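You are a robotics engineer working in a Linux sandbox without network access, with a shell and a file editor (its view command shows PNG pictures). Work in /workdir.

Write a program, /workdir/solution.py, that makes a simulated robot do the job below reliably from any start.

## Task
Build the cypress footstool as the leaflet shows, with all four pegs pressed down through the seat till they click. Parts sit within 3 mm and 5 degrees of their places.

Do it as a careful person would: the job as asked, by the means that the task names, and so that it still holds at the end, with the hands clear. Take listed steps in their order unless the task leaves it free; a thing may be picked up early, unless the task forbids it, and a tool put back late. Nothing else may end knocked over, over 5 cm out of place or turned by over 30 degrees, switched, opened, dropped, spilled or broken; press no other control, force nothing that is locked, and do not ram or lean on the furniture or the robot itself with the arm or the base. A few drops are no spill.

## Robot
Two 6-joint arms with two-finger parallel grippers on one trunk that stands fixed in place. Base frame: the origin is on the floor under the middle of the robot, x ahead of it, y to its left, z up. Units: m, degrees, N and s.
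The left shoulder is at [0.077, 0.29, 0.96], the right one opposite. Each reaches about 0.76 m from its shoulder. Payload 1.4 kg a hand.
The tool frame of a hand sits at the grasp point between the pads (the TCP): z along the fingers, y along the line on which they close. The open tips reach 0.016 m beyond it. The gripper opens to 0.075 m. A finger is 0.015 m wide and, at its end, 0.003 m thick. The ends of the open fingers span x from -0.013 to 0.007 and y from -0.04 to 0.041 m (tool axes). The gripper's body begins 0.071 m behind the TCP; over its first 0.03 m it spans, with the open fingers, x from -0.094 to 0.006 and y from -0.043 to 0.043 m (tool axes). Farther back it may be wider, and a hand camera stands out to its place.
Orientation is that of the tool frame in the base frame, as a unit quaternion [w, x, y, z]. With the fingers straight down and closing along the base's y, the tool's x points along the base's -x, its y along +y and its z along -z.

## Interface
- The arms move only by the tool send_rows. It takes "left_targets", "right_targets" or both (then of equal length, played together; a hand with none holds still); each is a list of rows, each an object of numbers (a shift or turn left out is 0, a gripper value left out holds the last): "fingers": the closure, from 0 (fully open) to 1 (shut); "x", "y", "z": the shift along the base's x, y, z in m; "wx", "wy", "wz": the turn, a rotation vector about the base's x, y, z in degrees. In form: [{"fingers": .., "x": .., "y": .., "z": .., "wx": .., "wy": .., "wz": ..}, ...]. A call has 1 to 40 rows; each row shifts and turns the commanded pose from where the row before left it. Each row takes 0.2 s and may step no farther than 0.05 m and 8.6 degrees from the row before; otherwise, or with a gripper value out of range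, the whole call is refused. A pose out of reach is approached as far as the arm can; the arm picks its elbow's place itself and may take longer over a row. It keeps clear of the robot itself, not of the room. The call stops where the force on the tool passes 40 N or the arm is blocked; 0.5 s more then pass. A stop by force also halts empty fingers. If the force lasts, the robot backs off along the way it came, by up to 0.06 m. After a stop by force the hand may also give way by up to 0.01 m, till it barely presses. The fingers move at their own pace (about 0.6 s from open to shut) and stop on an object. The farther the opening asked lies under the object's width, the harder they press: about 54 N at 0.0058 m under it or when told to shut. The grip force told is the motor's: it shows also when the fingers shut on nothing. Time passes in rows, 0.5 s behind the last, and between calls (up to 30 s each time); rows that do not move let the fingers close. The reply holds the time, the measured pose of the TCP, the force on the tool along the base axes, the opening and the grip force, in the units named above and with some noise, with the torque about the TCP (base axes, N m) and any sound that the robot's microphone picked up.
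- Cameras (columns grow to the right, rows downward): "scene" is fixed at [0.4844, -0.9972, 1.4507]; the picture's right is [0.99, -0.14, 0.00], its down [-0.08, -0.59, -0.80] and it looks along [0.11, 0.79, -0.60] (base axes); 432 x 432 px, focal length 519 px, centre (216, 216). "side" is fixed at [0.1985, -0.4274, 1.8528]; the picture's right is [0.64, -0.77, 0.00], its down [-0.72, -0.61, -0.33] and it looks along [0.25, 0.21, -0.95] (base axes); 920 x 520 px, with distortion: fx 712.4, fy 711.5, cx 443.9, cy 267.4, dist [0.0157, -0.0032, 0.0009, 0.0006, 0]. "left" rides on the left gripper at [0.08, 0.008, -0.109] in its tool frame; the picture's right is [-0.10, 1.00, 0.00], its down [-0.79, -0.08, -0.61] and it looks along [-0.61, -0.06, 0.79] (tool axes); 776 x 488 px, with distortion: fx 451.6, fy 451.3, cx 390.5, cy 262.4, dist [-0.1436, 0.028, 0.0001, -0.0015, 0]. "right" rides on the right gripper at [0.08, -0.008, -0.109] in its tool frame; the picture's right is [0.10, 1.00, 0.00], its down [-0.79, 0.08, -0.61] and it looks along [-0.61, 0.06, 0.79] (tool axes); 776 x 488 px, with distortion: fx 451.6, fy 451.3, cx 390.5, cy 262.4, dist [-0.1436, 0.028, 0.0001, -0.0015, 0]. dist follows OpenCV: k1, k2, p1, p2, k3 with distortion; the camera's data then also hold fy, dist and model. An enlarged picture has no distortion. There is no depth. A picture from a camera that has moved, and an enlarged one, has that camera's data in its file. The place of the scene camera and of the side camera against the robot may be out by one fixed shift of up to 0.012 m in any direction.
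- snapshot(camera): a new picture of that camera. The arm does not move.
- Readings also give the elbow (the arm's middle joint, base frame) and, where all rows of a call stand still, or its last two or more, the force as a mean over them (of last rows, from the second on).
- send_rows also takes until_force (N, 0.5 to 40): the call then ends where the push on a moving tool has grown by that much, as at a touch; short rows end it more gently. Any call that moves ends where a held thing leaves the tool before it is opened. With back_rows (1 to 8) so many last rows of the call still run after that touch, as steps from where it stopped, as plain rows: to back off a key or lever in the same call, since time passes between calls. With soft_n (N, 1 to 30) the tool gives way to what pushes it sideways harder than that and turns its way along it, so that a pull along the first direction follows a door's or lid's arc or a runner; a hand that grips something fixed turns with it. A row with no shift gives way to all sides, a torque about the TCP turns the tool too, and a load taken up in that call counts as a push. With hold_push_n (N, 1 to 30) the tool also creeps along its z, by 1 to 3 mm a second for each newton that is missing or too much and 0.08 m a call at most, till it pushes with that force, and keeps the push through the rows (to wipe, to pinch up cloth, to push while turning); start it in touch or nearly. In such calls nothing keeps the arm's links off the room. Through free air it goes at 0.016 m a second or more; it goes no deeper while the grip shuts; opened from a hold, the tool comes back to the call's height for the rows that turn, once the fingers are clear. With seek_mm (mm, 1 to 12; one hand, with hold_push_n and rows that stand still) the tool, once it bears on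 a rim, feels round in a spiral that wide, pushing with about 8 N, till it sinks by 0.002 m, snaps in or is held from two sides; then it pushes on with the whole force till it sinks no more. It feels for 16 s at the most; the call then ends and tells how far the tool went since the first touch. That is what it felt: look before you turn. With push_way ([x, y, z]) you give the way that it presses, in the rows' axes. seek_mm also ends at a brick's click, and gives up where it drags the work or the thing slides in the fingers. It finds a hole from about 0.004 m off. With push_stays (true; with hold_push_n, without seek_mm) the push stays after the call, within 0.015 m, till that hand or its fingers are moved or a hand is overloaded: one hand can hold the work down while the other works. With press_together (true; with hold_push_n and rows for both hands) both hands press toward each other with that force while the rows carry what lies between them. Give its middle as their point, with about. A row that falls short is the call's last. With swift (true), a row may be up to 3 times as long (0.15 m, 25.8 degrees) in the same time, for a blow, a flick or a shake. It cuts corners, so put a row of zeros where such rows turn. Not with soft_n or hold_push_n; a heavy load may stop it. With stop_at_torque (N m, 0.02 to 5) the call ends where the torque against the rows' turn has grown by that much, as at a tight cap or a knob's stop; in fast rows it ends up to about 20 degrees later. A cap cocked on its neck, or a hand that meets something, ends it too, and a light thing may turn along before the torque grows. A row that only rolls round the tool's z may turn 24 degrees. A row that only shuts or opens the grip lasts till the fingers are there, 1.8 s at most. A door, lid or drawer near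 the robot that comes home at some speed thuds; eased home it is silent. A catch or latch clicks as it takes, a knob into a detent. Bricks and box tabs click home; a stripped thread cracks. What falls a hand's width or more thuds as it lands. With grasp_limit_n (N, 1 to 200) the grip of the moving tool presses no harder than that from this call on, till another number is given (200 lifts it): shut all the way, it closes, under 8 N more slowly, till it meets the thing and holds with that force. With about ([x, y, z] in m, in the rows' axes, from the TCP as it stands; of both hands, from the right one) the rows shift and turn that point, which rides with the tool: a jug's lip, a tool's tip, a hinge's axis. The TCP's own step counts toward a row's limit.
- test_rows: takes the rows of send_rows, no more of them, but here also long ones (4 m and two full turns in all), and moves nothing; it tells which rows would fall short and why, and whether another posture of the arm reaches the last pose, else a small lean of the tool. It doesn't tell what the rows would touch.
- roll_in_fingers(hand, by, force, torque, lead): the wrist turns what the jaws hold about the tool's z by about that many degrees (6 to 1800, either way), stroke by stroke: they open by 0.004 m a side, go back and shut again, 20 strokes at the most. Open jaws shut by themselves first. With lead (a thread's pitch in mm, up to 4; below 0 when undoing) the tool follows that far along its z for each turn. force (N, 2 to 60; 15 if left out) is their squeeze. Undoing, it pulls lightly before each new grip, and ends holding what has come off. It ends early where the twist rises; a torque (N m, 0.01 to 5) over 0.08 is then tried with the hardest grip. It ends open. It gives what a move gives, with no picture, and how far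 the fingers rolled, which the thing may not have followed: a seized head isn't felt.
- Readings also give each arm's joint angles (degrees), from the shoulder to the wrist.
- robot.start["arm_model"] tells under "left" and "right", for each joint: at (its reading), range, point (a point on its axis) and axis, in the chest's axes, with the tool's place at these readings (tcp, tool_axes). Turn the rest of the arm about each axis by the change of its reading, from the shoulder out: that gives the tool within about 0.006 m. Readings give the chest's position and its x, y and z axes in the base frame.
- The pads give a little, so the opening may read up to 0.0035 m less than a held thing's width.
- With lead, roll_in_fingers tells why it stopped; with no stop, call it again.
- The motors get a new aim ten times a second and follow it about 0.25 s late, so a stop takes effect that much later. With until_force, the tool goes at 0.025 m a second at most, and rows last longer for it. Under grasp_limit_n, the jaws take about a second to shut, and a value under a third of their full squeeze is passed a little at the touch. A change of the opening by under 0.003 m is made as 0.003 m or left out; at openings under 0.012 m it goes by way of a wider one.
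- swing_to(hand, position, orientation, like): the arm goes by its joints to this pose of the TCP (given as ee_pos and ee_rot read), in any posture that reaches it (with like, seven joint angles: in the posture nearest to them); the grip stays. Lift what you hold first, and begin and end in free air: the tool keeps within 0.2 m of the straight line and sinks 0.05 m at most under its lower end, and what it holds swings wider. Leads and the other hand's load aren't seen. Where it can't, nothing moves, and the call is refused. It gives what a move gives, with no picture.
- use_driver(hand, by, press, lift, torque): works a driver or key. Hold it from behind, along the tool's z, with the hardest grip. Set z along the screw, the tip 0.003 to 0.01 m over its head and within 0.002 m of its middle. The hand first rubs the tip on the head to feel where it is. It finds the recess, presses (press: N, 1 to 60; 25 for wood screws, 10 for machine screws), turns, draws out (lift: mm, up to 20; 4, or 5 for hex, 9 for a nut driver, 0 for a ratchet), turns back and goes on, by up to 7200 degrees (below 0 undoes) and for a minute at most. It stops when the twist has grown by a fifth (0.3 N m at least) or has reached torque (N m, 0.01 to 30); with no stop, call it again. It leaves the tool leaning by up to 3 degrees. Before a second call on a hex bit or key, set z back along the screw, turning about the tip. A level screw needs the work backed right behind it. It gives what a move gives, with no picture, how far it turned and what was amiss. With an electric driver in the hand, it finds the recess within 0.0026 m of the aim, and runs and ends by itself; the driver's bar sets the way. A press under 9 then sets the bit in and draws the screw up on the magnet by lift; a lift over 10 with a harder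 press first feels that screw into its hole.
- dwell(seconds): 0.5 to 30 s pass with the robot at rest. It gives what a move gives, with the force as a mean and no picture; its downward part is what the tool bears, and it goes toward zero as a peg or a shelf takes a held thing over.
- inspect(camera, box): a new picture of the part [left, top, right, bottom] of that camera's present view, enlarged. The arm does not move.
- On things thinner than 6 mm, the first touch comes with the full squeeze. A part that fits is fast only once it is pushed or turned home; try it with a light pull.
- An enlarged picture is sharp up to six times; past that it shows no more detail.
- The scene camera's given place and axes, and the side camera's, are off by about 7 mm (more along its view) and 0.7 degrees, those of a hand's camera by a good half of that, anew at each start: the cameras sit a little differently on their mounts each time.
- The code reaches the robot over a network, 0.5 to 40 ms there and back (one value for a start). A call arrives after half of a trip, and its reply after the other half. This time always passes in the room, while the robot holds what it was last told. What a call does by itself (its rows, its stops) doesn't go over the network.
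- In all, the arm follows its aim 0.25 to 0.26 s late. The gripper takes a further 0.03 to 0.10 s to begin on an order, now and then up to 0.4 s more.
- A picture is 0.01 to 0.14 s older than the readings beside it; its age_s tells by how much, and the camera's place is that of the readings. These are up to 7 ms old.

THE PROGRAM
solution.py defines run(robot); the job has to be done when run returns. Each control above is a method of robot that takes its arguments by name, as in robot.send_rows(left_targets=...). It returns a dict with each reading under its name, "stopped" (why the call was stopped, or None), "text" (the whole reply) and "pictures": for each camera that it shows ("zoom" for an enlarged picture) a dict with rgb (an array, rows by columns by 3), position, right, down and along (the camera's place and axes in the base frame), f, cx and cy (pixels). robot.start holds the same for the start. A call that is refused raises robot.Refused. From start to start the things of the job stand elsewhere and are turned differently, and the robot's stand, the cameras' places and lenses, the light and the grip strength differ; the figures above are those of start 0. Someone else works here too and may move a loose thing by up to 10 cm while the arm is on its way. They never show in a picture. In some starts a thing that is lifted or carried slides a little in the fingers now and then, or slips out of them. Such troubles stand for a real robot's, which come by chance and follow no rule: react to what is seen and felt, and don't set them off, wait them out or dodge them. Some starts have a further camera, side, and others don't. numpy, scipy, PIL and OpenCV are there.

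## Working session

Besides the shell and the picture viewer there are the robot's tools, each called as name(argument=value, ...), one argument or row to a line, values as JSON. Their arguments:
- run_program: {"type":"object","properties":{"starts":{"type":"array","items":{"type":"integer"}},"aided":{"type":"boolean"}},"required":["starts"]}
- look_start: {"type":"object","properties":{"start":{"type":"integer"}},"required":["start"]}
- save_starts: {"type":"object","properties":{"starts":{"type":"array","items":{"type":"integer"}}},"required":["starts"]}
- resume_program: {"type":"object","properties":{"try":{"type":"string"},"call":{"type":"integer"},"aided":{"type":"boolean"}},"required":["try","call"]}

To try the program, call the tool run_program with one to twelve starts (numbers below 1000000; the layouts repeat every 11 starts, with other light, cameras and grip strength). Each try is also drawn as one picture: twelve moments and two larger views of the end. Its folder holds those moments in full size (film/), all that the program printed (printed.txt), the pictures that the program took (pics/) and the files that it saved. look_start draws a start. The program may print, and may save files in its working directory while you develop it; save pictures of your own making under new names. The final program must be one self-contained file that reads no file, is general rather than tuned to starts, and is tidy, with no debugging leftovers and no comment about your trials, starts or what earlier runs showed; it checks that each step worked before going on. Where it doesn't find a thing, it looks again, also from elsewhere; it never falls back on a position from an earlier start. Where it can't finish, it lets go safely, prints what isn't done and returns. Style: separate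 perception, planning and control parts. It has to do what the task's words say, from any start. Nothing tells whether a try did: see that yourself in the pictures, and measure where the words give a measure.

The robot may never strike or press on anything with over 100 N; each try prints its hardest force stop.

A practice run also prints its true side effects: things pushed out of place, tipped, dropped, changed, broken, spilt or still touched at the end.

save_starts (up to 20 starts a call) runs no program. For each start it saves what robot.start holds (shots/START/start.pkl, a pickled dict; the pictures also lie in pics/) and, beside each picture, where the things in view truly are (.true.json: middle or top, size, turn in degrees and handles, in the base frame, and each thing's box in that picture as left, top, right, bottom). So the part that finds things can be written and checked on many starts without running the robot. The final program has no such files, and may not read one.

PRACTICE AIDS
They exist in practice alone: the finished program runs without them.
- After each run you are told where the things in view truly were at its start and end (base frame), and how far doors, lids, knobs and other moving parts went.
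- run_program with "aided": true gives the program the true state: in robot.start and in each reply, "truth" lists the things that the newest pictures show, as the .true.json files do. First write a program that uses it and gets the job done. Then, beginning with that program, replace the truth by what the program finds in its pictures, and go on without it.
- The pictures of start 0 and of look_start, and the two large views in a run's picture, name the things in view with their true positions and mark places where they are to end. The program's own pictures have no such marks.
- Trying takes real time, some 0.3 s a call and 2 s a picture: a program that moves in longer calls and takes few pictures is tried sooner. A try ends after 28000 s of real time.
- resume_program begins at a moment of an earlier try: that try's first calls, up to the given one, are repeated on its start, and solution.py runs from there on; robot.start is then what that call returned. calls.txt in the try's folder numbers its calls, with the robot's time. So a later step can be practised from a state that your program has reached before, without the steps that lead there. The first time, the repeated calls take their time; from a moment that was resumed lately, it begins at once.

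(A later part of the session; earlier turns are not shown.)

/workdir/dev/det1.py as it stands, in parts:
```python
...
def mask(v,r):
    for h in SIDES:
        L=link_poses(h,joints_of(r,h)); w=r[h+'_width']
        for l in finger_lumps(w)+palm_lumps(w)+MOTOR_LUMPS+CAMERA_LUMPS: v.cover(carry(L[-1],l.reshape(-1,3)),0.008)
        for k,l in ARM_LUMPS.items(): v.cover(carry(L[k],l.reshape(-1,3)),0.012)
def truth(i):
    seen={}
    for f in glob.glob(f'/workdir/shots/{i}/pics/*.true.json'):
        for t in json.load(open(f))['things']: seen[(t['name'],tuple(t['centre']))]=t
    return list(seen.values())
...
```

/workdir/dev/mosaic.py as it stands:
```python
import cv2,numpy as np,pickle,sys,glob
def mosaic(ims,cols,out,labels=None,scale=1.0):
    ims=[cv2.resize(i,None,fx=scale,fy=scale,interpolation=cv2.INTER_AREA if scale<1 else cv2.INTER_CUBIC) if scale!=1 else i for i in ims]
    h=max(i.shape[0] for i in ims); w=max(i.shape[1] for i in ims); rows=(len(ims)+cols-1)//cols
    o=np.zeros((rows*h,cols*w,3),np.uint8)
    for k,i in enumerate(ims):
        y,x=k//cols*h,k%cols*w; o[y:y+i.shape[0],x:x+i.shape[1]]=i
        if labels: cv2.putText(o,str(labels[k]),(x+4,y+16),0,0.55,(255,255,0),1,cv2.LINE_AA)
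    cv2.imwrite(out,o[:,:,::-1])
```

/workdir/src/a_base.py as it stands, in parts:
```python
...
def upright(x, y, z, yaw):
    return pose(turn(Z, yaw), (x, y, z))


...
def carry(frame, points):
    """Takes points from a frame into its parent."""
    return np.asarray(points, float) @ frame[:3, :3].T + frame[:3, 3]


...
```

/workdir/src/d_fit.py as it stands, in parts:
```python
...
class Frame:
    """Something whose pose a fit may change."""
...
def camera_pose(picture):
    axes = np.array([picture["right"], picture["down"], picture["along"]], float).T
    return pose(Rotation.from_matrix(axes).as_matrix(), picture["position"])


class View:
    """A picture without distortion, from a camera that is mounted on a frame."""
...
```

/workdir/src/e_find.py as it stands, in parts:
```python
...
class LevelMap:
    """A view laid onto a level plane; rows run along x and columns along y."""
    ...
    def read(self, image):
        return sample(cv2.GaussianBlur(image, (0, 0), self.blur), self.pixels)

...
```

```bash
cd /workdir && cat src/d_fit.py src/e_find.py
```

```text
# ======================================================================================
# Perception, first part: laying the parts' edges over pictures.
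# ======================================================================================

GLARE = 0.2  # pixels by which bright faces usually spread over their edges


class Frame:
    """Something whose pose a fit may change."""

    def __init__(self, where):
        self.pose = where


class Body(Frame):
    def __init__(self, name, shape, where):
        super().__init__(where)
        self.name, self.shape = name, shape

    @property
    def middle(self):
        return carry(self.pose, self.shape.middle)


@dataclass
class Tie:
    """What is known beforehand: a frame's pose in a parent (None: the base), and how firmly."""

    child: Frame
    parent: Frame
    expected: np.ndarray
    stiffness: np.ndarray


def tie(child, metres, degrees, parent=None, expected=None):
    """Ties a frame where it is, or where it is expected, with spreads along its own axes."""
    if expected is None:
        expected = child.pose if parent is None else inverse(parent.pose) @ child.pose
    spread = np.r_[np.broadcast_to(metres, 3), np.radians(np.broadcast_to(degrees, 3))]
    return Tie(child, parent, expected.copy(), np.diag(1 / spread))


def camera_pose(picture):
    axes = np.array([picture["right"], picture["down"], picture["along"]], float).T
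    return pose(Rotation.from_matrix(axes).as_matrix(), picture["position"])


class View:
    """A picture without distortion, from a camera that is mounted on a frame."""

    def __init__(self, picture, frame, mount=None):
        self.frame, self.mount = frame, np.eye(4) if mount is None else mount
        self.f = float(picture["f"])
        self.centre = np.array([picture["cx"], picture["cy"]], float) - 0.5
        rgb = np.ascontiguousarray(picture["rgb"])
        valid = np.ones(rgb.shape[:2], np.uint8)
        if picture.get("dist") is not None:
            rgb, valid = self._undistort(picture, rgb, valid)
        self.rgb = rgb
        self.grey = rgb.astype(np.float32).mean(2)
        self.usable = cv2.erode(valid, np.ones((7, 7), np.uint8), borderValue=0)
        self.glare = GLARE

    def _undistort(self, picture, rgb, valid):
        size, dist = np.array(rgb.shape[1::-1]), np.array(picture["dist"], float)
        lens = np.array([[self.f, 0, self.centre[0]], [0, picture["fy"], self.centre[1]], [0, 0, 1]])
        border = size // 10 if dist[0] < -0.05 else 0 * size
        self.centre = self.centre + border
        ideal = np.array([[self.f, 0, self.centre[0]], [0, self.f, self.centre[1]], [0, 0, 1]])
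        maps = cv2.initUndistortRectifyMap(lens, dist, None, ideal, (size + 2 * border).tolist(), cv2.CV_32FC1)
        return cv2.remap(rgb, *maps, cv2.INTER_CUBIC, borderMode=cv2.BORDER_REPLICATE), cv2.remap(valid, *maps, cv2.INTER_NEAREST)

    @property
    def pose(self):
        return self.frame.pose @ self.mount

    def project(self, points):
        """Pixels and depths of points in the base frame."""
        local = carry(inverse(self.pose), points)
        return local[..., :2] / np.maximum(local[..., 2:], 1e-3) * self.f + self.centre, local[..., 2]

    def rays(self, pixels):
        flat = (np.asarray(pixels, float) - self.centre) / self.f
        return unit(np.concatenate([flat, np.ones_like(flat[..., :1])], -1)) @ self.pose[:3, :3].T

    def on_level(self, pixels, height):
        """Where the rays of these pixels meet a level plane."""
        rays, eye = self.rays(pixels), self.pose[:3, 3]
        return eye + rays * (height - eye[2]) / np.minimum(rays[..., 2:], -1e-3)

    def shows(self, pixels):
        u, v = np.rint(pixels).clip(-1, 1e4).astype(int).T
        high, wide = self.usable.shape
        return (u >= 0) & (v >= 0) & (u < wide) & (v < high) & (self.usable[v.clip(0, high - 1), u.clip(0, wide - 1)] > 0)

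    def cover(self, corners, margin):
        """Rules out the pixels behind a convex lump, widened by margin (m)."""
        local = carry(inverse(self.pose), corners)
        front, back = local[local[:, 2] >= 0.01], local[local[:, 2] < 0.01]
        if len(front) == 0:
            return
        cuts = [a + (b - a) * (a[2] - 0.01) / (a[2] - b[2]) for a in front for b in back]
        local = np.vstack([front] + cuts)
        ring = np.array([(math.cos(a), math.sin(a), 0) for a in np.arange(8) * np.pi / 4]) * margin
        local = (local[:, None] + ring).reshape(-1, 3)
        pixels = (local[:, :2] / local[:, 2:] * self.f + self.centre).clip(-2e4, 2e4)
        cv2.fillConvexPoly(self.usable, cv2.convexHull(np.rint(pixels).astype(np.int32)), 0)

    @cached_property
    def red(self):
        red, green, _ = cv2.split(cv2.GaussianBlur(self.rgb.astype(np.float32), (0, 0), 0.6))
        return np.maximum(400 * (red - green) / (red + green + 25), 0)

    @cached_property
    def edge_maps(self):
        """For 16 directions, how clearly the picture gets brighter that way nearby, at a third of its size."""
        level = np.log(cv2.GaussianBlur(self.grey, (0, 0), 1.2) + 25)
        du, dv = cv2.Sobel(level, cv2.CV_32F, 1, 0) / 8, cv2.Sobel(level, cv2.CV_32F, 0, 1) / 8
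        size = np.hypot(du, dv) + 1e-6
        strength = np.clip((size - 0.01) / 0.04, 0, 1) * self.usable
        maps = []
        for angle in np.arange(16) * np.pi / 8:
            agreement = np.clip(((du * math.cos(angle) + dv * math.sin(angle)) / size - 0.85) / 0.1, 0, 1)
            maps.append(cv2.GaussianBlur(cv2.dilate(strength * agreement, np.ones((3, 3))), (0, 0), 1.5)[1::3, 1::3])
        return np.array(maps)


@dataclass
class Sighting:
    """The edge samples of one body that one view should show, and where the picture has them."""

    view: View
    body: Body
    points: np.ndarray
    pixels: np.ndarray
    normals: np.ndarray
    bright_side: np.ndarray
    weights: np.ndarray
    found: np.ndarray = None
    rising: np.ndarray = None

    def errors(self):
        pixels, _ = self.view.project(carry(self.body.pose, self.points))
        return ((self.found - pixels) * self.normals).sum(1) + self.view.glare * self.glaring

    @property
    def glaring(self):
        return self.rising * (self.body.shape.channel == "grey")


def box_crossings(body, eye, points, margin=0.0):
    """Where the lines from the eye (0) through the points (1) enter and leave the body's boxes."""
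    back = inverse(body.pose)
    eye, points = carry(back, eye), carry(back, points)
    ways = points - eye
    ways = np.where(np.abs(ways) < 1e-9, 1e-9, ways)[:, None]
    first = (body.shape.boxes[:, 0] - margin - eye) / ways
    second = (body.shape.boxes[:, 1] + margin - eye) / ways
    return np.minimum(first, second).max(2), np.maximum(first, second).min(2)


def sight(view, body, others=()):
    """Predicts which of a body's edge samples the view shows, and on which side of each the picture is brighter."""
    shape, rotation, eye = body.shape, body.pose[:3, :3], view.pose[:3, 3]
    if isinstance(shape, Board):
        own, tangents, inward = shape.points, shape.tangents, None
    else:
        own, tangents, inward = shape.outline(carry(inverse(body.pose), eye))
    points = carry(body.pose, own)
    pixels, depths = view.project(points)
    index = np.flatnonzero((depths > 0.02) & view.shows(pixels))
    own, points, pixels = own[index], points[index], pixels[index]
    along = view.project(points + tangents[index] @ rotation.T * 0.001)[0] - pixels
    normals = unit(along[:, ::-1] * [-1, 1])
    if inward is None:
        keep, bright_side, crease = board_faces(view, body, index, points, pixels, normals)
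    else:
        bright_side = np.sign(((view.project(points + inward[index] @ rotation.T * 0.1)[0] - pixels) * normals).sum(1))
        keep = crease = np.ones(len(index), bool)
    for other in others:
        if other is not body:
            enter, leave = box_crossings(other, eye, points, 0.001)
            crossed = (enter < leave) & (leave > 0)
            keep = keep & ~(crossed & (enter < 1)).any(1)
            bright_side[crossed.any(1) & ~crease] = 0
    weights = np.minimum(1, np.linalg.norm(along, axis=1) * SAMPLE_STEP * 1000 / 6)
    return Sighting(view, body, own[keep], pixels[keep], normals[keep], bright_side[keep], weights[keep])


def board_faces(view, body, index, points, pixels, normals):
    """Which samples are in plain sight, on which side they have a top face, and which show both their faces."""
    rotation, eye = body.pose[:3, :3], view.pose[:3, 3]
    faces = body.shape.normals[index] @ rotation.T
    across = view.project(points[:, None] + body.shape.across[index] @ rotation.T * 0.1)[0] - pixels[:, None]
    widths = (across * normals[:, None]).sum(2) * 10
    shown = ((faces * (eye - points)[:, None]).sum(2) > 0) & (np.abs(widths) > 0.7)
    enter, leave = box_crossings(body, eye, points)
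    buried = (np.minimum(leave, 1) - enter).max(1, initial=0) * np.linalg.norm(points - eye, axis=1) > 0.004
    keep = shown.any(1) & ~(shown & (np.abs(widths) < 3)).any(1) & ~buried
    return keep, (np.sign(widths) * (shown & (faces[..., 2] > 0.8))).sum(1), shown.all(1)


def sample(image, pixels):
    """Reads an image at a table of pixel places."""
    pixels = pixels.astype(np.float32)
    return cv2.remap(image, pixels[..., 0], pixels[..., 1], cv2.INTER_LINEAR, borderMode=cv2.BORDER_REPLICATE)


def find_edges(sighting, reach):
    """Looks up to reach pixels to both sides of each sample for the picture's edge."""
    step = max(0.5, reach / 12)
    half = int(reach / step) + 4
    offsets = np.arange(-half, half + 1) * step
    normals = sighting.normals
    line = sighting.pixels[:, None] + offsets[:, None] * normals[:, None]
    sideways = (normals[:, ::-1] * [1, -1])[:, None]
    image = getattr(sighting.view, sighting.body.shape.channel)
    profile = sum(sample(image, line + k * sideways) for k in (-1.2, 0, 1.2)) / 3
    taps = [0.25, 0.45, 0.3] if step < 0.8 else [0.7, 0.3, 0.0]
    size = profile.shape[1]
    pairs = [(profile[:, 3 + k:size - 3 + k], profile[:, 3 - k:size - 3 - k]) for k in (1, 2, 3)]
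    slope = sum(tap * (ahead - behind) for tap, (ahead, behind) in zip(taps, pairs))
    side = sighting.bright_side[:, None]
    height = np.where(side == 0, np.abs(slope), side * slope)
    contrast = height[:, 1:-1] / (profile[:, 4:-4] + 40)
    peak = (height[:, 1:-1] >= height[:, :-2]) & (height[:, 1:-1] > height[:, 2:]) & (contrast > 0.035)
    score = np.where(peak, np.minimum(contrast, 0.3) * np.exp(-(offsets[4:-4] / reach) ** 2), 0)
    rows, best = np.arange(len(score)), score.argmax(1)
    left, middle, right = (height[rows, best + k] for k in range(3))
    fine = np.clip(0.5 * (left - right) / np.minimum(left - 2 * middle + right, -1e-6), -0.5, 0.5)
    sighting.found = sighting.pixels + (offsets[4 + best] + fine * step)[:, None] * normals
    sighting.rising = np.sign(slope[rows, best + 1]) * ((score[rows, best] > 0) & sighting.view.shows(sighting.found))
    return sighting


@dataclass
class Fit:
    """Adjusts the tied frames until the bodies' edges lie on those of the views."""

    views: list
    bodies: list
    ties: list
    others: list = ()
    sightings: list = field(default_factory=list)

    def __post_init__(self):
        self.frames = list(dict.fromkeys(t.child for t in self.ties))
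        self.slots = {frame: slice(6 * k, 6 * k + 6) for k, frame in enumerate(self.frames)}
        self.size = 6 * len(self.frames) + len(self.views)
        self.covariance = np.eye(self.size)

    def predict(self, views=None, bodies=None):
        solid = list(dict.fromkeys([*self.bodies, *self.others]))
        sightings = [sight(view, body, solid) for view in views or self.views for body in bodies or self.bodies]
        return [s for s in sightings if len(s.points)]

    def refine(self, reaches=(6, 3, 2.5)):
        for reach in reaches:
            self.sightings = [find_edges(s, reach) for s in self.predict()]
            for scale in (reach / 2, reach / 4, reach / 5):
                self._step(self.sightings, scale)
        return self

    def search(self, view, bodies, reach=50, tries=4):
        """Refines from the likeliest shifts of these bodies' outline in the view, and keeps the best outcome."""
        start, outcomes = self.state(), []
        sightings = self.predict([view], bodies)
        for warp in likely_warps(view, sightings, reach, tries):
            self.restore(start)
            for s in sightings:
                s.found, s.rising = warp(s.pixels), np.ones(len(s.points))
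            for _ in range(3):
                self._step(sightings, 15.0)
            self.refine((10, 5, 3))
            outcomes.append((self.merit(), self.state()))
            if self.support(bodies, [view])[0] > 0.85:
                break
        self.restore(max(outcomes, key=lambda outcome: outcome[0])[1] if outcomes else start)
        return self.refine((3, 2.5))

    def state(self):
        return [frame.pose.copy() for frame in self.frames], [view.glare for view in self.views]

    def restore(self, state):
        for frame, where in zip(self.frames, state[0]):
            frame.pose = where.copy()
        for view, glare in zip(self.views, state[1]):
            view.glare = glare

    def support(self, bodies=None, views=None):
        """The share of the expected edge samples that lie on an edge of the picture, and their number."""
        hits = total = 0.0
        for s in self.sightings:
            if s.body in (bodies or self.bodies) and s.view in (views or self.views):
                hits += s.weights[(s.rising != 0) & (np.abs(s.errors()) < 0.9)].sum()
                total += s.weights.sum()
        return hits / max(total, 1e-9), hits

    def merit(self):
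        share, hits = self.support()
        return hits * share - 0.5 * sum(norm(self._tie_terms(t)[0]) ** 2 for t in self.ties)

    def doubt(self, body, other, point):
        """How unsure the place (m) of a point, and the turn (degrees), of one frame against another are."""
        change = np.zeros((6, self.size))
        for frame, sign in ((body, 1), (other, -1)):
            if frame in self.slots:
                change[:, self.slots[frame]] += sign * lever(point - frame.pose[:3, 3])
        spread = np.sqrt(np.diag(change @ self.covariance @ change.T))
        return spread[:3], np.degrees(spread[3:])

    def _tie_terms(self, bond):
        wanted = bond.expected if bond.parent is None else bond.parent.pose @ bond.expected
        step, spin = difference(wanted, bond.child.pose)
        weigh = bond.stiffness @ np.kron(np.eye(2), wanted[:3, :3].T)
        slopes = np.zeros((6, self.size))
        slopes[:, self.slots[bond.child]] = weigh
        if bond.parent in self.slots:
            slopes[:, self.slots[bond.parent]] = -weigh @ lever(wanted[:3, 3] - bond.parent.pose[:3, 3])
        return -weigh @ np.r_[step, np.radians(spin)], slopes

    def _edge_terms(self, s, scale):
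        view, eye = s.view, s.view.pose
        points = carry(s.body.pose, s.points)
        local = carry(inverse(eye), points)
        depth = np.maximum(local[:, 2:], 0.01)
        way = np.c_[s.normals, -(s.normals * local[:, :2] / depth).sum(1)] @ eye[:3, :3].T * view.f / depth
        slopes = np.zeros((len(points), self.size))
        for frame, sign in ((s.body, 1), (view.frame, -1)):
            if frame in self.slots:
                slopes[:, self.slots[frame]] += sign * np.c_[way, np.cross(points - frame.pose[:3, 3], way)]
        slopes[:, 6 * len(self.frames) + self.views.index(view)] = -s.glaring
        errors = s.errors()
        trust = np.sqrt(s.weights * np.abs(s.rising)) / (1 + (errors / (1.5 * scale)) ** 2) / max(scale, 0.7)
        return errors * trust, slopes * trust[:, None]

    def _step(self, sightings, scale):
        terms = [self._tie_terms(t) for t in self.ties] + [self._edge_terms(s, scale) for s in sightings]
        glares = np.eye(self.size)[6 * len(self.frames):] / 0.12
        terms.append((np.array([(GLARE - view.glare) / 0.12 for view in self.views]), glares))
        errors, slopes = np.concatenate([t[0] for t in terms]), np.vstack([t[1] for t in terms])
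        self.covariance = np.linalg.inv(slopes.T @ slopes)
        change = self.covariance @ (slopes.T @ errors)
        for frame, slot in self.slots.items():
            step, spin = change[slot][:3], change[slot][3:]
            frame.pose = pose(cv2.Rodrigues(spin)[0] @ frame.pose[:3, :3], frame.pose[:3, 3] + step)
        for view, more in zip(self.views, change[6 * len(self.frames):]):
            view.glare += more


def lever(arm):
    """How a frame's small shift and turn move and turn a point at this arm from its origin."""
    return np.block([[np.eye(3), -skew(arm)], [np.zeros((3, 3)), np.eye(3)]])


def likely_warps(view, sightings, reach, count):
    """The shifts, turns and scalings of the predicted outline that meet the most edges in the picture."""
    if not sightings:
        return []
    pixels, normals, sides = (np.concatenate([getattr(s, name) for s in sightings]) for name in ("pixels", "normals", "bright_side"))
    chosen = np.unique(np.linspace(0, len(pixels) - 1, 160).astype(int))
    pixels, normals, sides = pixels[chosen], normals[chosen], sides[chosen]
    span, centre = int(reach / 3) + 1, pixels.mean(0)
    maps = np.pad(view.edge_maps, ((0, 0), (span, span), (span, span)), constant_values=0.2)
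    windows = np.lib.stride_tricks.sliding_window_view(maps, (2 * span + 1, 2 * span + 1), axis=(1, 2))
    nearness = np.add.outer(*[np.linspace(-1, 1, 2 * span + 1) ** 2] * 2)
    share = min(1.0, reach / 40)
    found = []
    for degrees in np.array([0, -2.5, 2.5, -5, 5]) * share:
        for scale in 1 + np.array([0, -0.04, 0.04]) * share:
            matrix = scale * turn(Z, degrees)[:2, :2]
            u, v = np.rint(((pixels - centre) @ matrix.T + centre - 1) / 3).astype(int).T
            u, v = u.clip(0, windows.shape[2] - 1), v.clip(0, windows.shape[1] - 1)
            way = np.rint((np.arctan2(normals[:, 1], normals[:, 0]) + math.radians(degrees)) * 8 / np.pi).astype(int)
            ahead, behind = windows[way % 16, v, u], windows[(way + 8) % 16, v, u]
            score = np.maximum(ahead * (sides >= 0)[:, None, None], behind * (sides <= 0)[:, None, None]).mean(0)
            score = (score - 0.03 * nearness).astype(np.float32)
            for dv, du in np.argwhere((score == cv2.dilate(score, np.ones((5, 5)))) & (score > 0.6 * score.max())):
                found.append((score[dv, du], matrix, 3.0 * (np.array([du, dv]) - span)))
    best = []
    for _, matrix, offset in sorted(found, key=lambda entry: -entry[0]):
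        if len(best) < count and all(norm(offset - other) > 7 for _, other in best):
            best.append((matrix, offset))
    return [lambda p, matrix=matrix, offset=offset: (p - centre) @ matrix.T + centre + offset for matrix, offset in best]


# ======================================================================================
# Perception, second part: searching whole pictures.
# ======================================================================================

SEARCH_LOW, SEARCH_HIGH = np.array([0.2, -0.72]), np.array([0.9, 0.72])


class LevelMap:
    """A view laid onto a level plane; rows run along x and columns along y."""

    def __init__(self, view, height, cell=0.002):
        self.cell = cell
        x, y = np.meshgrid(*[np.arange(low, high, cell) for low, high in zip(SEARCH_LOW, SEARCH_HIGH)], indexing="ij")
        self.pixels, depths = view.project(np.stack([x, y, np.full_like(x, height)], -1))
        self.shown = view.shows(self.pixels.reshape(-1, 2)).reshape(x.shape) & (depths > 0.02)
        self.blur = max(0.3, 0.4 * cell * view.f / np.median(depths[self.shown])) if self.shown.any() else 1.0

    def read(self, image):
        return sample(cv2.GaussianBlur(image, (0, 0), self.blur), self.pixels)

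    def places(self, cells):
        return SEARCH_LOW + np.asarray(cells) * self.cell


def top_face_guesses(view, shape, rest, count):
    """Likely poses of a part that rests on the table in a given way, from the outline of its bright upper face."""
    points, faces, across = carry(rest, shape.points), shape.normals @ rest[:3, :3].T, shape.across @ rest[:3, :3].T
    height = points[:, 2].max()
    edge, face = np.nonzero((faces[..., 2] > 0.99) & (points[:, 2:] > height - 0.001))
    points, inward = points[edge, :2], unit(across[edge, face, :2])
    level = LevelMap(view, TABLE + height, 0.0025)
    brightness = np.log(level.read(view.grey) + 25)
    slopes = [cv2.Sobel(brightness, cv2.CV_32F, *order) / 8 for order in ((0, 1), (1, 0))]
    gain = level.shown / np.maximum(np.hypot(*slopes), 0.07)
    slopes = [cv2.GaussianBlur(slope * gain, (0, 0), 1.0) for slope in slopes]
    half = int(np.linalg.norm(points, axis=1).max() / level.cell) + 2
    best, best_yaw = np.full(gain.shape, -1.0), np.zeros(gain.shape)
    for yaw in range(0, 180 if np.abs(points.mean(0)).max() < 0.001 and rest[2, 2] > 0.9 else 360, 3):
        matrix = turn(Z, yaw)[:2, :2]
        cells = tuple(np.rint(points @ matrix.T / level.cell + half).astype(int).T)
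        score = 0
        for slope, weights in zip(slopes, (inward @ matrix.T).T):
            stencil = np.zeros((2 * half + 1, 2 * half + 1), np.float32)
            np.add.at(stencil, cells, weights / len(points))
            score = score + cv2.filter2D(slope, -1, stencil, borderType=cv2.BORDER_CONSTANT)
        best_yaw[score > best] = yaw
        best = np.maximum(best, score)
    peaks = np.argwhere((best == cv2.dilate(best, np.ones((9, 9)))) & (best > 0.12))
    peaks = sorted(peaks, key=lambda cell: -best[tuple(cell)])[:count]
    return [upright(*level.places(cell), TABLE, best_yaw[tuple(cell)]) @ rest for cell in peaks]


def is_woody(colours):
    red, green, blue = np.moveaxis(colours.astype(float), -1, 0)
    return (red > 1.04 * blue) & (green > 0.62 * red) & (red > 70)


def peg_guesses(view, height=TABLE + PEG_THICK / 2):
    """Poses of the red patches that are about the size of a lying peg, each with how red it is."""
    level = LevelMap(view, height, 0.0012)
    red = level.read(view.red)
    around = cv2.medianBlur(cv2.resize(red, None, fx=0.25, fy=0.25).clip(0, 255).astype(np.uint8), 21)
    excess = (red - cv2.resize(around, red.shape[::-1])) * level.shown
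    count, labels, stats, _ = cv2.connectedComponentsWithStats((excess > 32).astype(np.uint8))
    guesses = []
    for label in range(1, count):
        left, top, wide, high, area = stats[label]
        if not 0.00015 < area * level.cell ** 2 < 0.003:
            continue
        window = np.s_[top:top + high, left:left + wide]
        patch = excess[window] * (labels[window] == label)
        strength = np.percentile(patch[patch > 0], 80)
        places = level.places(np.argwhere(patch > 0.55 * strength) + [top, left])
        spreads, axes = np.linalg.eigh(np.cov(places.T))
        thick, long = np.sqrt(12 * spreads.clip(0))
        if strength > 48 and 0.006 < thick < 0.028 and 0.018 < long < 0.058:
            guesses.append((strength, lying_peg(*places.mean(0), heading(axes[:, 1]), height)))
    return sorted(guesses, key=lambda guess: -guess[0])


def lying_peg(x, y, facing, height=TABLE + PEG_THICK / 2):
    return upright(x, y, height, facing) @ pose(turn(Y, 90))
```

```bash
cd /workdir && cat dev/lib.py dev/det1.py dev/ctl0.py dev/fing.py solution.py; ls view shots/0 shots/0/pics; cat shots/0/pics/000_side.true.json | head -c 2500
```

```text
import sys,glob,pickle,json,time,os
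sys.path.insert(0,'/workdir/dev')
for _f in sorted(glob.glob('/workdir/src/[a-y]_*.py')):
    exec(compile(open(_f).read(),_f,'exec'),globals())
from mosaic import mosaic
np.set_printoptions(precision=4,suppress=True,linewidth=170)
def overlay(fit,view,scale=1):
    im=view.rgb.copy(); im[view.usable==0]=(im[view.usable==0]*0.6+np.array([0,0,50])).astype(np.uint8)
    if scale!=1: im=cv2.resize(im,None,fx=scale,fy=scale,interpolation=cv2.INTER_CUBIC)
    for s in fit.sightings:
        if s.view is view:
            px=view.project(carry(s.body.pose,s.points))[0]; e=s.errors()
            for p,r,ee in zip(px,s.rising,e):
                col=(0,0,255) if r==0 else (0,200,0) if abs(ee)<0.9 else (255,0,0)
                cv2.circle(im,tuple(np.rint(((p+.5)*scale-.5)*16).astype(int).tolist()),24,col,-1,cv2.LINE_AA,4)
    return im
def T_read(r,h): return pose(Rotation.from_quat(r[h+'_ee_rot'],scalar_first=True).as_matrix(),r[h+'_ee_pos'])
def fmt(T):
    t=angle_between(T[:3,2],Z); return '(%.4f %.4f %.4f yaw %.1f tilt %.1f)'%(*T[:3,3],yaw_of(T),t)
from lib import *
def joints_of(r,h):
    s=SIDES[h]; q=np.delete(r[h+'_joint angles'],2); return np.array([-s*q[0],q[1],q[2]-90,q[3],s*(q[4]-90),-s*q[5]])
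def mask(v,r):
    for h in SIDES:
        L=link_poses(h,joints_of(r,h)); w=r[h+'_width']
        for l in finger_lumps(w)+palm_lumps(w)+MOTOR_LUMPS+CAMERA_LUMPS: v.cover(carry(L[-1],l.reshape(-1,3)),0.008)
        for k,l in ARM_LUMPS.items(): v.cover(carry(L[k],l.reshape(-1,3)),0.012)
def truth(i):
    seen={}
    for f in glob.glob(f'/workdir/shots/{i}/pics/*.true.json'):
        for t in json.load(open(f))['things']: seen[(t['name'],tuple(t['centre']))]=t
    return list(seen.values())
if __name__=='__main__':
  ims=[]
  for i in range(11):
    S=pickle.load(open(f'shots/{i}/start.pkl','rb')); tr=truth(i)
    for c in ['side','scene']:
        p=S['pictures'][c]; v=View(p,Frame(camera_pose(p))); mask(v,S); t0=time.time(); out=[]
        for name,sh,n in [('leg',LEG,4),('rail',RAIL,3),('seat',SEAT,2),('block',BLOCK,2)]:
            o=[]
            for g in top_face_guesses(v,sh,np.eye(4),n):
                b=Body(name,sh,g); f=Fit([v],[b],[tie(b,(0.005,0.005,0.004),(0.5,0.5,3))]).refine((4,3,2.5))
                ok=any(name in t['name'] and norm(b.pose[:2,3]-t['centre'][:2])<0.03 and abs(wrap(yaw_of(b.pose)-t['yaw'],180))<5 for t in tr)
                o.append('%s%.2f/%d'%('*' if ok else '',*f.support()))
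            out.append(name+' '+' '.join(o))
        out.append('peg '+' '.join('%s%d'%('*' if any('peg' in t['name'] and norm(g[:2,3]-t['centre'][:2])<0.03 for t in tr) else '',s) for s,g in peg_guesses(v)))
        print(i,c,' | '.join(out),'%.1fs'%(time.time()-t0))
        if c=='side':
            L=LevelMap(v,TABLE,0.003); im=L.read(v.rgb); im[~L.shown]//=3; im=np.ascontiguousarray(im[::-1,::-1])
            for x in (0.3,0.7): im[int((0.9-x)/0.003),::3]=(0,255,255)
            ims.append(im)
  mosaic(ims,3,'view/m1.png',range(11),1.2)
from kin import *
import pickle,time
def T_of(r,h): return pose(Rot.from_quat(r[h+'_ee_rot'],scalar_first=True).as_matrix(),r[h+'_ee_pos'])
def row(A,B):
    d=B[:3,3]-A[:3,3]; w=np.degrees(Rot.from_matrix(B[:3,:3]@A[:3,:3].T).as_rotvec())
    return dict(x=float(d[0]),y=float(d[1]),z=float(d[2]),wx=float(w[0]),wy=float(w[1]),wz=float(w[2]))
class C:
    def __init__(s,robot): s.robot=robot; s.r=robot.start; s.pics=[]
    def T(s,h): return T_of(s.r,h)
    def q(s,h): return np.delete(s.r[h+'_joint angles'],2)
    def send(s,h,rows,**k):
        for i in range(0,len(rows),40):
            s.r=s.robot.send_rows(**{h+'_targets':rows[i:i+40]},**k)
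            if s.r['stopped']: print('stopped',s.r['stopped']); break
        return s.r
    def jmove(s,h,T,fingers=None):
        q0=s.q(h); q1=ik(h,T)
        if q1 is None or margin(q1)<0: print('unreach',h,q1); return False
        for n in range(1,200):
            Ts=[fk(h,q0+(q1-q0)*t) for t in np.linspace(0,1,n+1)]
            rows=[row(a,b) for a,b in zip(Ts,Ts[1:])]
            if all(np.linalg.norm([r['x'],r['y'],r['z']])<0.04 and np.linalg.norm([r['wx'],r['wy'],r['wz']])<8 for r in rows): break
        if fingers is not None: rows[0]['fingers']=fingers
        s.send(h,rows); return True
    def line(s,h,T,step=0.02,**k):
        r=row(s.T(h),T); n=int(max(np.linalg.norm([r['x'],r['y'],r['z']])/step,np.linalg.norm([r['wx'],r['wy'],r['wz']])/6))+1
        return s.send(h,[{a:b/n for a,b in r.items()}]*n,**k)
    def snap(s,cam,tag,box=None):
        r=s.robot.snapshot(camera=cam) if box is None else s.robot.inspect(camera=cam,box=[int(b) for b in box])
        p=r['pictures'][cam if box is None else 'zoom']
        s.pics.append(dict(p,tag=tag,cam=cam,zoom=box is not None,read={k:v for k,v in s.r.items() if k not in('pictures','text','truth')},truth=r.get('truth')))
        return p
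    def save(s): pickle.dump(s.pics,open('data.pkl','wb'))
def proj(p,X):
    d=np.array(X)-p['position']; z=d@p['along']; return np.array([p['cx']+p['f']*(d@p['right'])/z,p['cy']+p['f']*(d@p['down'])/z]),z
def box_at(p,X,rad):
    u,z=proj(p,X); r=p['f']*rad/z; H,W=p['rgb'].shape[:2]
    return [max(0,u[0]-r),max(0,u[1]-r),min(W,u[0]+r),min(H,u[1]+r)]
from lib import *
from scipy.spatial import cKDTree
# x, y beyond the inner face, z
V=np.array([[0.005,0.020,-0.052],[0.005,0.0065,-0.011],[0.005,0.003,0.014],[0.004,0.001,0.016],[-0.007,0.0,0.016],[-0.009,0,0.014],[-0.040,0.001,-0.024]])
SEG=[(0,1,12),(1,2,9),(3,4,5),(5,6,14)]
class Fing(Shape):
    def __init__(s,w): super().__init__([[(0,0,0),(0,0,0)]]); s.w=w
    def outline(s,eye):
        P=[];T=[];I=[]
        for side in (-1,1):
            for k,(a,b,n) in enumerate(SEG):
                if s.w<0.03 and k>1: continue
                A,B=[(V[i]+[0,s.w/2,0])*[1,side,1] for i in (a,b)]
                t=np.linspace(0.1,0.9,n)[:,None]; P.append(A+t*(B-A)); T.append(np.tile(unit(B-A),(n,1)))
                I.append(np.tile([[0,side*.01,0],[0,side*.01,0],[0,0,.01],[-.01,0,.008]][k],(n,1)))
        return np.vstack(P),np.vstack(T),np.vstack(I)
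items=[]
for i in range(20):
    s=pickle.load(open(f'shots/{i}/start.pkl','rb'))
    for h in ('left','right'): items.append((s['pictures'][h],s,h))
for p in pickle.load(open('runs/004_start0/data.pkl','rb')):
    if p['tag'] in('shut','open'): items.append((p,p['read'],'right'))
views=[];B=[];ties=[];ims=[]
for k,(p,r,h) in enumerate(items):
    fr=Frame(inverse(T_read(r,h))@camera_pose(p)) if k<41 else fr
    v=View(p,fr); b=Body('f',Fing(r[h+'_width']),np.eye(4)); 
    if k<41: t=tie(fr,(0.002,0.002,0.003),0.3); ties.append(t); Fit([v],[b],[t]).search(v,[b],30)
    views.append(v);B.append(b)
for it,reach in enumerate([8,6,5,4,3,3,2.5,2.5,2.5]):
    f=Fit(views,B,ties); f.sightings=[find_edges(sight(v,b),reach) for v,b in zip(views,B)]
    E=[];J=[]
    for t in ties:
        e,j=f._tie_terms(t); E.append(e); J.append(np.c_[j,np.zeros((6,V.size))])
    for s in f.sightings:
        P0=s.body.shape.outline(0)[0]; dP=[]
        for k in range(V.size):
            V.flat[k]+=1e-6; dP.append((s.body.shape.outline(0)[0]-P0)/1e-6); V.flat[k]-=1e-6
        e,j=f._edge_terms(s,reach/4); idx=cKDTree(P0).query(s.points)[1]
        way=-j[:,f.slots[s.view.frame]][:,:3]
        E.append(e);J.append(np.c_[j,np.einsum('ni,nik->nk',way,np.stack(dP,-1)[idx])])
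    E=np.concatenate(E);J=np.vstack(J); H=J.T@J; n0=6*len(f.frames)
    H[np.arange(n0,f.size),np.arange(n0,f.size)]+=1e8; H[np.arange(f.size,len(H)),np.arange(f.size,len(H))]+=1/0.0004**2
    d=np.linalg.solve(H,J.T@E)
    for fr,sl in f.slots.items(): fr.pose=pose(cv2.Rodrigues(d[sl][3:])[0]@fr.pose[:3,:3],fr.pose[:3,3]+d[sl][:3])
    V+=d[f.size:].reshape(V.shape)
print(f.support(),V*1000)
D=np.array([np.r_[1000*difference(t.expected,t.child.pose)[0],difference(t.expected,t.child.pose)[1]] for t in ties]); print(D.mean(0),D.std(0),D[0:40:2].mean(0),D[1:40:2].mean(0),D[1],D[40],sep='\n')
print(np.round([f.support([b])[0] for b in B],2))
mosaic([overlay(f,views[i],2)[400:1000,400:1500] for i in (0,5,40,41)],2,'view/m1.png',scale=0.7)
import sys; sys.path.insert(0,'/workdir/dev')
from ctl0 import *
def run(robot):
    c=C(robot); S=robot.start['pictures']
    # gripper seen along its y and x
    P=np.array([0.40,-0.36,0.97]); v=P-S['scene']['position']; v/=np.linalg.norm(v)
    x=np.cross(v,[0,0,-1.]); x/=np.linalg.norm(x); R=np.array([x,v,np.cross(x,v)]).T
    if R[2,2]>0: R=R@np.diag([-1,1,-1])
    print(R,ik('right',pose(R,P)))
    c.jmove('right',pose(R,P))
    c.snap('scene','gy',box_at(S['scene'],P-R[:,2]*0.07,0.13)); c.snap('scene','gy2',box_at(S['scene'],P-R[:,2]*0.03-R[:,0]*0.02,0.06))
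    c.snap('right','open')
    c.send('right',[dict(fingers=1)]); c.snap('right','shut'); c.snap('scene','gy3',box_at(S['scene'],P-R[:,2]*0.07,0.13))
    R2=R@rz(math.radians(-90)); print(ik('right',pose(R2,P)))
    if not c.jmove('right',pose(R2,P)): R2=R@rz(math.radians(90)); c.jmove('right',pose(R2,P))
    c.snap('scene','gx',box_at(S['scene'],P-R[:,2]*0.07,0.13)); c.snap('scene','gx2',box_at(S['scene'],P-R[:,2]*0.03,0.06))
    c.send('right',[dict(fingers=0)]); c.snap('scene','gx3',box_at(S['scene'],P-R[:,2]*0.07,0.13));c.snap('scene','gx4',box_at(S['scene'],P-R[:,2]*0.03,0.06))
    # legs
    for i,(p,yaw,tilt) in enumerate([((0.42,-0.43,0.93),39,0),((0.42,-0.43,0.90),39,0),((0.439,-0.446,0.885),39,-15),((0.40,-0.36,0.92),0,0),((0.46,-0.30,0.92),0,10),((0.46,-0.30,0.92),60,0),((0.48,-0.165,0.90),-9,15),((0.45,-0.2,0.92),90,0)]):
        if c.jmove('right',tool(p,yaw,tilt)): c.snap('right',f'r{i}')
    c.jmove('right',tool((0.25,-0.5,1.0),-40,0))
    for i,(p,yaw,tilt) in enumerate([((0.42,0.05,0.92),-20,0),((0.45,0.05,0.82),0,0),((0.41,0.04,0.79),0,30),((0.45,0.05,0.90),-83,0),((0.40,0.2,0.85),-16,0),((0.38,0.189,0.77),-16,30)]):
        if c.jmove('left',tool(p,yaw,tilt)):
            c.snap('left',f'l{i}')
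            if i==2: c.snap('left','l2z',[0,150,260,320]); c.snap('left','l2z2',[520,150,776,320])
    for X,rad in [((0.439,-0.446,0.82),0.085),((0.507,-0.158,0.82),0.085),((0.505,-0.261,0.76),0.125),((0.512,0.029,0.76),0.14)]:
        for cam in ['side','scene']: c.snap(cam,'fix',box_at(S[cam],X,rad))
    c.save()
shots/0:
pics
start.pkl

shots/0/pics:
000_left.json
000_left.png
000_left.true.json
000_right.json
000_right.png
000_right.true.json
000_scene.json
000_scene.png
000_scene.true.json
000_side.json
000_side.png
000_side.true.json

view:
m1.png
m2.png
{"time_s": 0.0, "things": [{"name": "footstool leg", "centre": [0.507, -0.158, 0.806], "size": [0.022, 0.135, 0.132], "yaw": -99.0, "tilt": 0, "foot_top_z": [0.74, 0.872], "box": [407, 193, 486, 287]}, {"name": "footstool leg", "centre": [0.439, -0.446, 0.806], "size": [0.022, 0.135, 0.132], "yaw": -51.0, "tilt": 0, "foot_top_z": [0.74, 0.872], "box": [553, 338, 586, 418]}, {"name": "footstool rail", "centre": [0.505, -0.261, 0.762], "size": [0.228, 0.018, 0.045], "yaw": -29.0, "tilt": 0, "foot_top_z": [0.74, 0.785], "box": [427, 257, 566, 324]}, {"name": "footstool seat", "centre": [0.512, 0.029, 0.751], "size": [0.25, 0.15, 0.022], "yaw": 97.0, "tilt": 0, "foot_top_z": [0.74, 0.762], "box": [278, 116, 451, 260]}, {"name": "cherry peg", "centre": [0.489, 0.239, 0.746], "size": [0.012, 0.012, 0.04], "yaw": -110.0, "tilt": 90, "foot_top_z": [0.74, 0.752], "box": [258, 118, 278, 136]}, {"name": "cherry peg", "centre": [0.348, -0.292, 0.746], "size": [0.012, 0.012, 0.04], "yaw": 176.0, "tilt": 90, "foot_top_z": [0.74, 0.752], "box": [436, 370, 458, 392]}, {"name": "cherry peg", "centre": [0.38, 0.189, 0.746], "size": [0.012, 0.012, 0.04], "yaw": -16.0, "tilt": 90, "foot_top_z": [0.74, 0.752], "box": [235, 177, 252, 197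]}, {"name": "cherry peg", "centre": [0.313, -0.385, 0.746], "size": [0.012, 0.012, 0.04], "yaw": -15.0, "tilt": 90, "foot_top_z": [0.74, 0.752], "box": [469, 426, 490, 449]}]}
```

View /workdir/start0/pics/000_side.png

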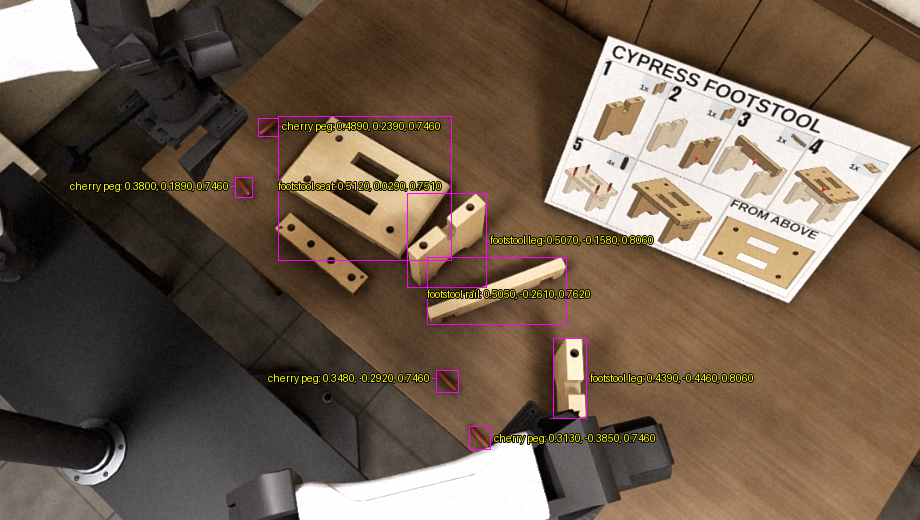

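View /workdir/start0/pics/000_scene.png

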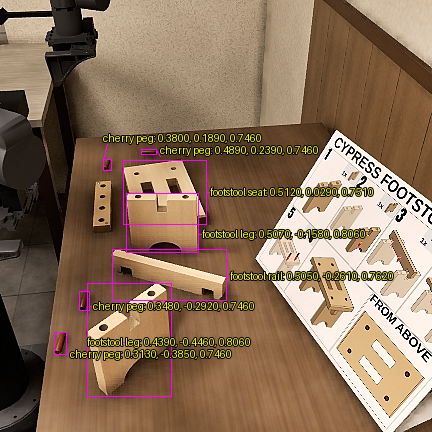

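View /workdir/start0/pics/000_left.png

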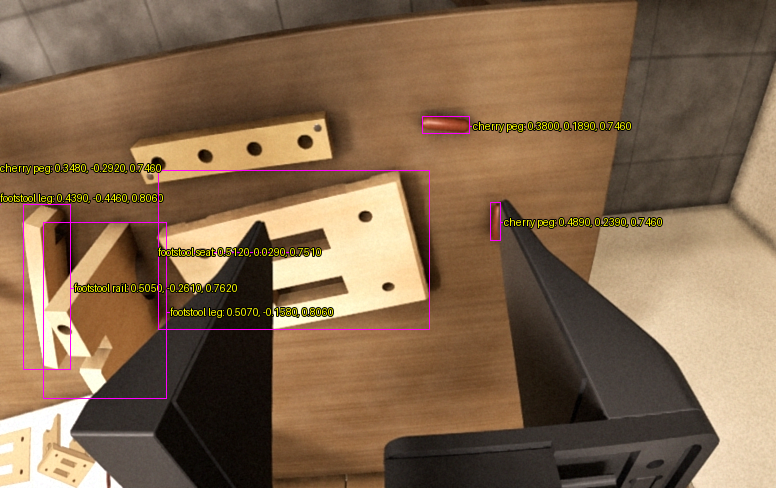

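```bash
cd /workdir && cat > dev/layouts.py <<'EOF'
from det1 import *
ims=[]
for i in range(11):
    S=pickle.load(open(f'shots/{i}/start.pkl','rb')); tr=truth(i)
    acc=None
    for c in ['scene','side']:
        p=S['pictures'][c]; v=View(p,Frame(camera_pose(p))); mask(v,S)
        L=LevelMap(v,TABLE,0.0025); im=L.read(v.rgb); im[~L.shown]=0
        acc=im if acc is None else np.where(L.shown[...,None],im,acc)
    im=np.ascontiguousarray(acc[::-1,::-1])
    def px(p): return (int((SEARCH_HIGH[1]-p[1])/0.0025),int((SEARCH_HIGH[0]-p[0])/0.0025))
    for s in (1,-1):
        for r in (0.45,0.6): cv2.circle(im,px((0.06,0.3*s)),int(r/0.0025),(0,255,255),1)
    for t in tr:
        T=upright(*t['centre'],t['yaw']); sx,sy,sz=t['size']
        if 'peg' in t['name']: sy=0.04
        c=carry(T,[(a*sx/2,b*sy/2,0) for a,b in((1,1),(1,-1),(-1,-1),(-1,1))])
        cv2.polylines(im,[np.array([px(q) for q in c])],True,(255,0,255),1)
    ims.append(im)
    print(i,[(t['name'].split()[-1],t['centre'][:2],t['yaw']) for t in sorted(tr,key=lambda t:t['name'])])
mosaic(ims,3,'view/m1.png',range(11),1.0)
EOF
python dev/layouts.py
```

```text
0 [('peg', [0.489, 0.239], -110.0), ('peg', [0.348, -0.292], 176.0), ('peg', [0.38, 0.189], -16.0), ('peg', [0.313, -0.385], -15.0), ('leg', [0.507, -0.158], -99.0), ('leg', [0.439, -0.446], -51.0), ('rail', [0.505, -0.261], -29.0), ('seat', [0.512, 0.029], 97.0)]
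1 [('peg', [0.315, 0.118], -3.0), ('peg', [0.403, -0.021], -53.0), ('peg', [0.343, -0.011], 114.0), ('peg', [0.411, 0.032], 50.0), ('leg', [0.555, 0.005], -65.0), ('leg', [0.406, -0.234], -65.0), ('rail', [0.429, -0.13], -15.0), ('seat', [0.592, 0.203], -142.0)]
2 [('peg', [0.538, 0.145], 24.0), ('peg', [0.394, -0.002], -38.0), ('peg', [0.453, -0.008], -53.0), ('peg', [0.396, -0.159], -46.0), ('leg', [0.593, 0.04], -109.0), ('leg', [0.504, -0.146], -62.0), ('rail', [0.586, -0.267], -155.0), ('seat', [0.556, 0.342], -45.0)]
3 [('peg', [0.464, 0.042], -87.0), ('peg', [0.387, 0.012], -161.0), ('peg', [0.36, -0.098], -13.0), ('peg', [0.327, 0.204], -13.0), ('leg', [0.561, -0.024], -87.0), ('leg', [0.398, -0.339], -77.0), ('rail', [0.583, -0.178], -25.0), ('seat', [0.493, 0.227], 109.0)]
4 [('peg', [0.478, 0.221], 13.0), ('peg', [0.524, 0.11], 15.0), ('peg', [0.477, -0.048], -76.0), ('peg', [0.655, -0.193], 56.0), ('leg', [0.609, -0.03], -61.0), ('leg', [0.461, -0.398], -93.0), ('rail', [0.486, -0.144], -160.0), ('seat', [0.693, 0.189], -112.0)]
5 [('peg', [0.471, 0.086], -57.0), ('peg', [0.357, 0.032], 174.0), ('peg', [0.382, 0.084], -62.0), ('peg', [0.413, 0.304], 171.0), ('leg', [0.559, 0.034], -87.0), ('leg', [0.402, -0.251], -67.0), ('rail', [0.606, -0.114], 143.0), ('seat', [0.564, 0.271], 81.0)]
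6 [('peg', [0.437, 0.272], 163.0), ('peg', [0.356, 0.081], 122.0), ('peg', [0.435, 0.494], 144.0), ('peg', [0.421, 0.375], -106.0), ('leg', [0.576, 0.153], -79.0), ('leg', [0.576, -0.06], -80.0), ('rail', [0.491, -0.221], -167.0), ('seat', [0.619, 0.396], 137.0)]
7 [('peg', [0.315, 0.247], -144.0), ('peg', [0.386, 0.105], -38.0), ('peg', [0.509, -0.079], 160.0), ('peg', [0.393, -0.02], 146.0), ('leg', [0.54, 0.049], -119.0), ('leg', [0.469, -0.248], -91.0), ('rail', [0.505, -0.387], -17.0), ('seat', [0.613, 0.226], -178.0)]
8 [('peg', [0.476, 0.226], -14.0), ('peg', [0.318, 0.235], -35.0), ('peg', [0.401, 0.047], -136.0), ('peg', [0.35, 0.159], -145.0), ('leg', [0.522, 0.123], -91.0), ('leg', [0.496, -0.175], -105.0), ('rail', [0.574, 0.019], -168.0), ('seat', [0.663, 0.288], -157.0)]
9 [('peg', [0.323, 0.106], -146.0), ('peg', [0.425, 0.284], -6.0), ('peg', [0.404, 0.034], -62.0), ('peg', [0.392, -0.056], -132.0), ('leg', [0.536, 0.069], -85.0), ('leg', [0.39, -0.169], -70.0), ('rail', [0.562, -0.226], -68.0), ('seat', [0.662, 0.282], -37.0)]
10 [('peg', [0.388, 0.178], 103.0), ('peg', [0.403, 0.287], -136.0), ('peg', [0.312, 0.377], 170.0), ('peg', [0.406, 0.007], 15.0), ('leg', [0.521, 0.057], -98.0), ('leg', [0.422, -0.211], -88.0), ('rail', [0.588, -0.306], 120.0), ('seat', [0.606, 0.213], 170.0)]
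```

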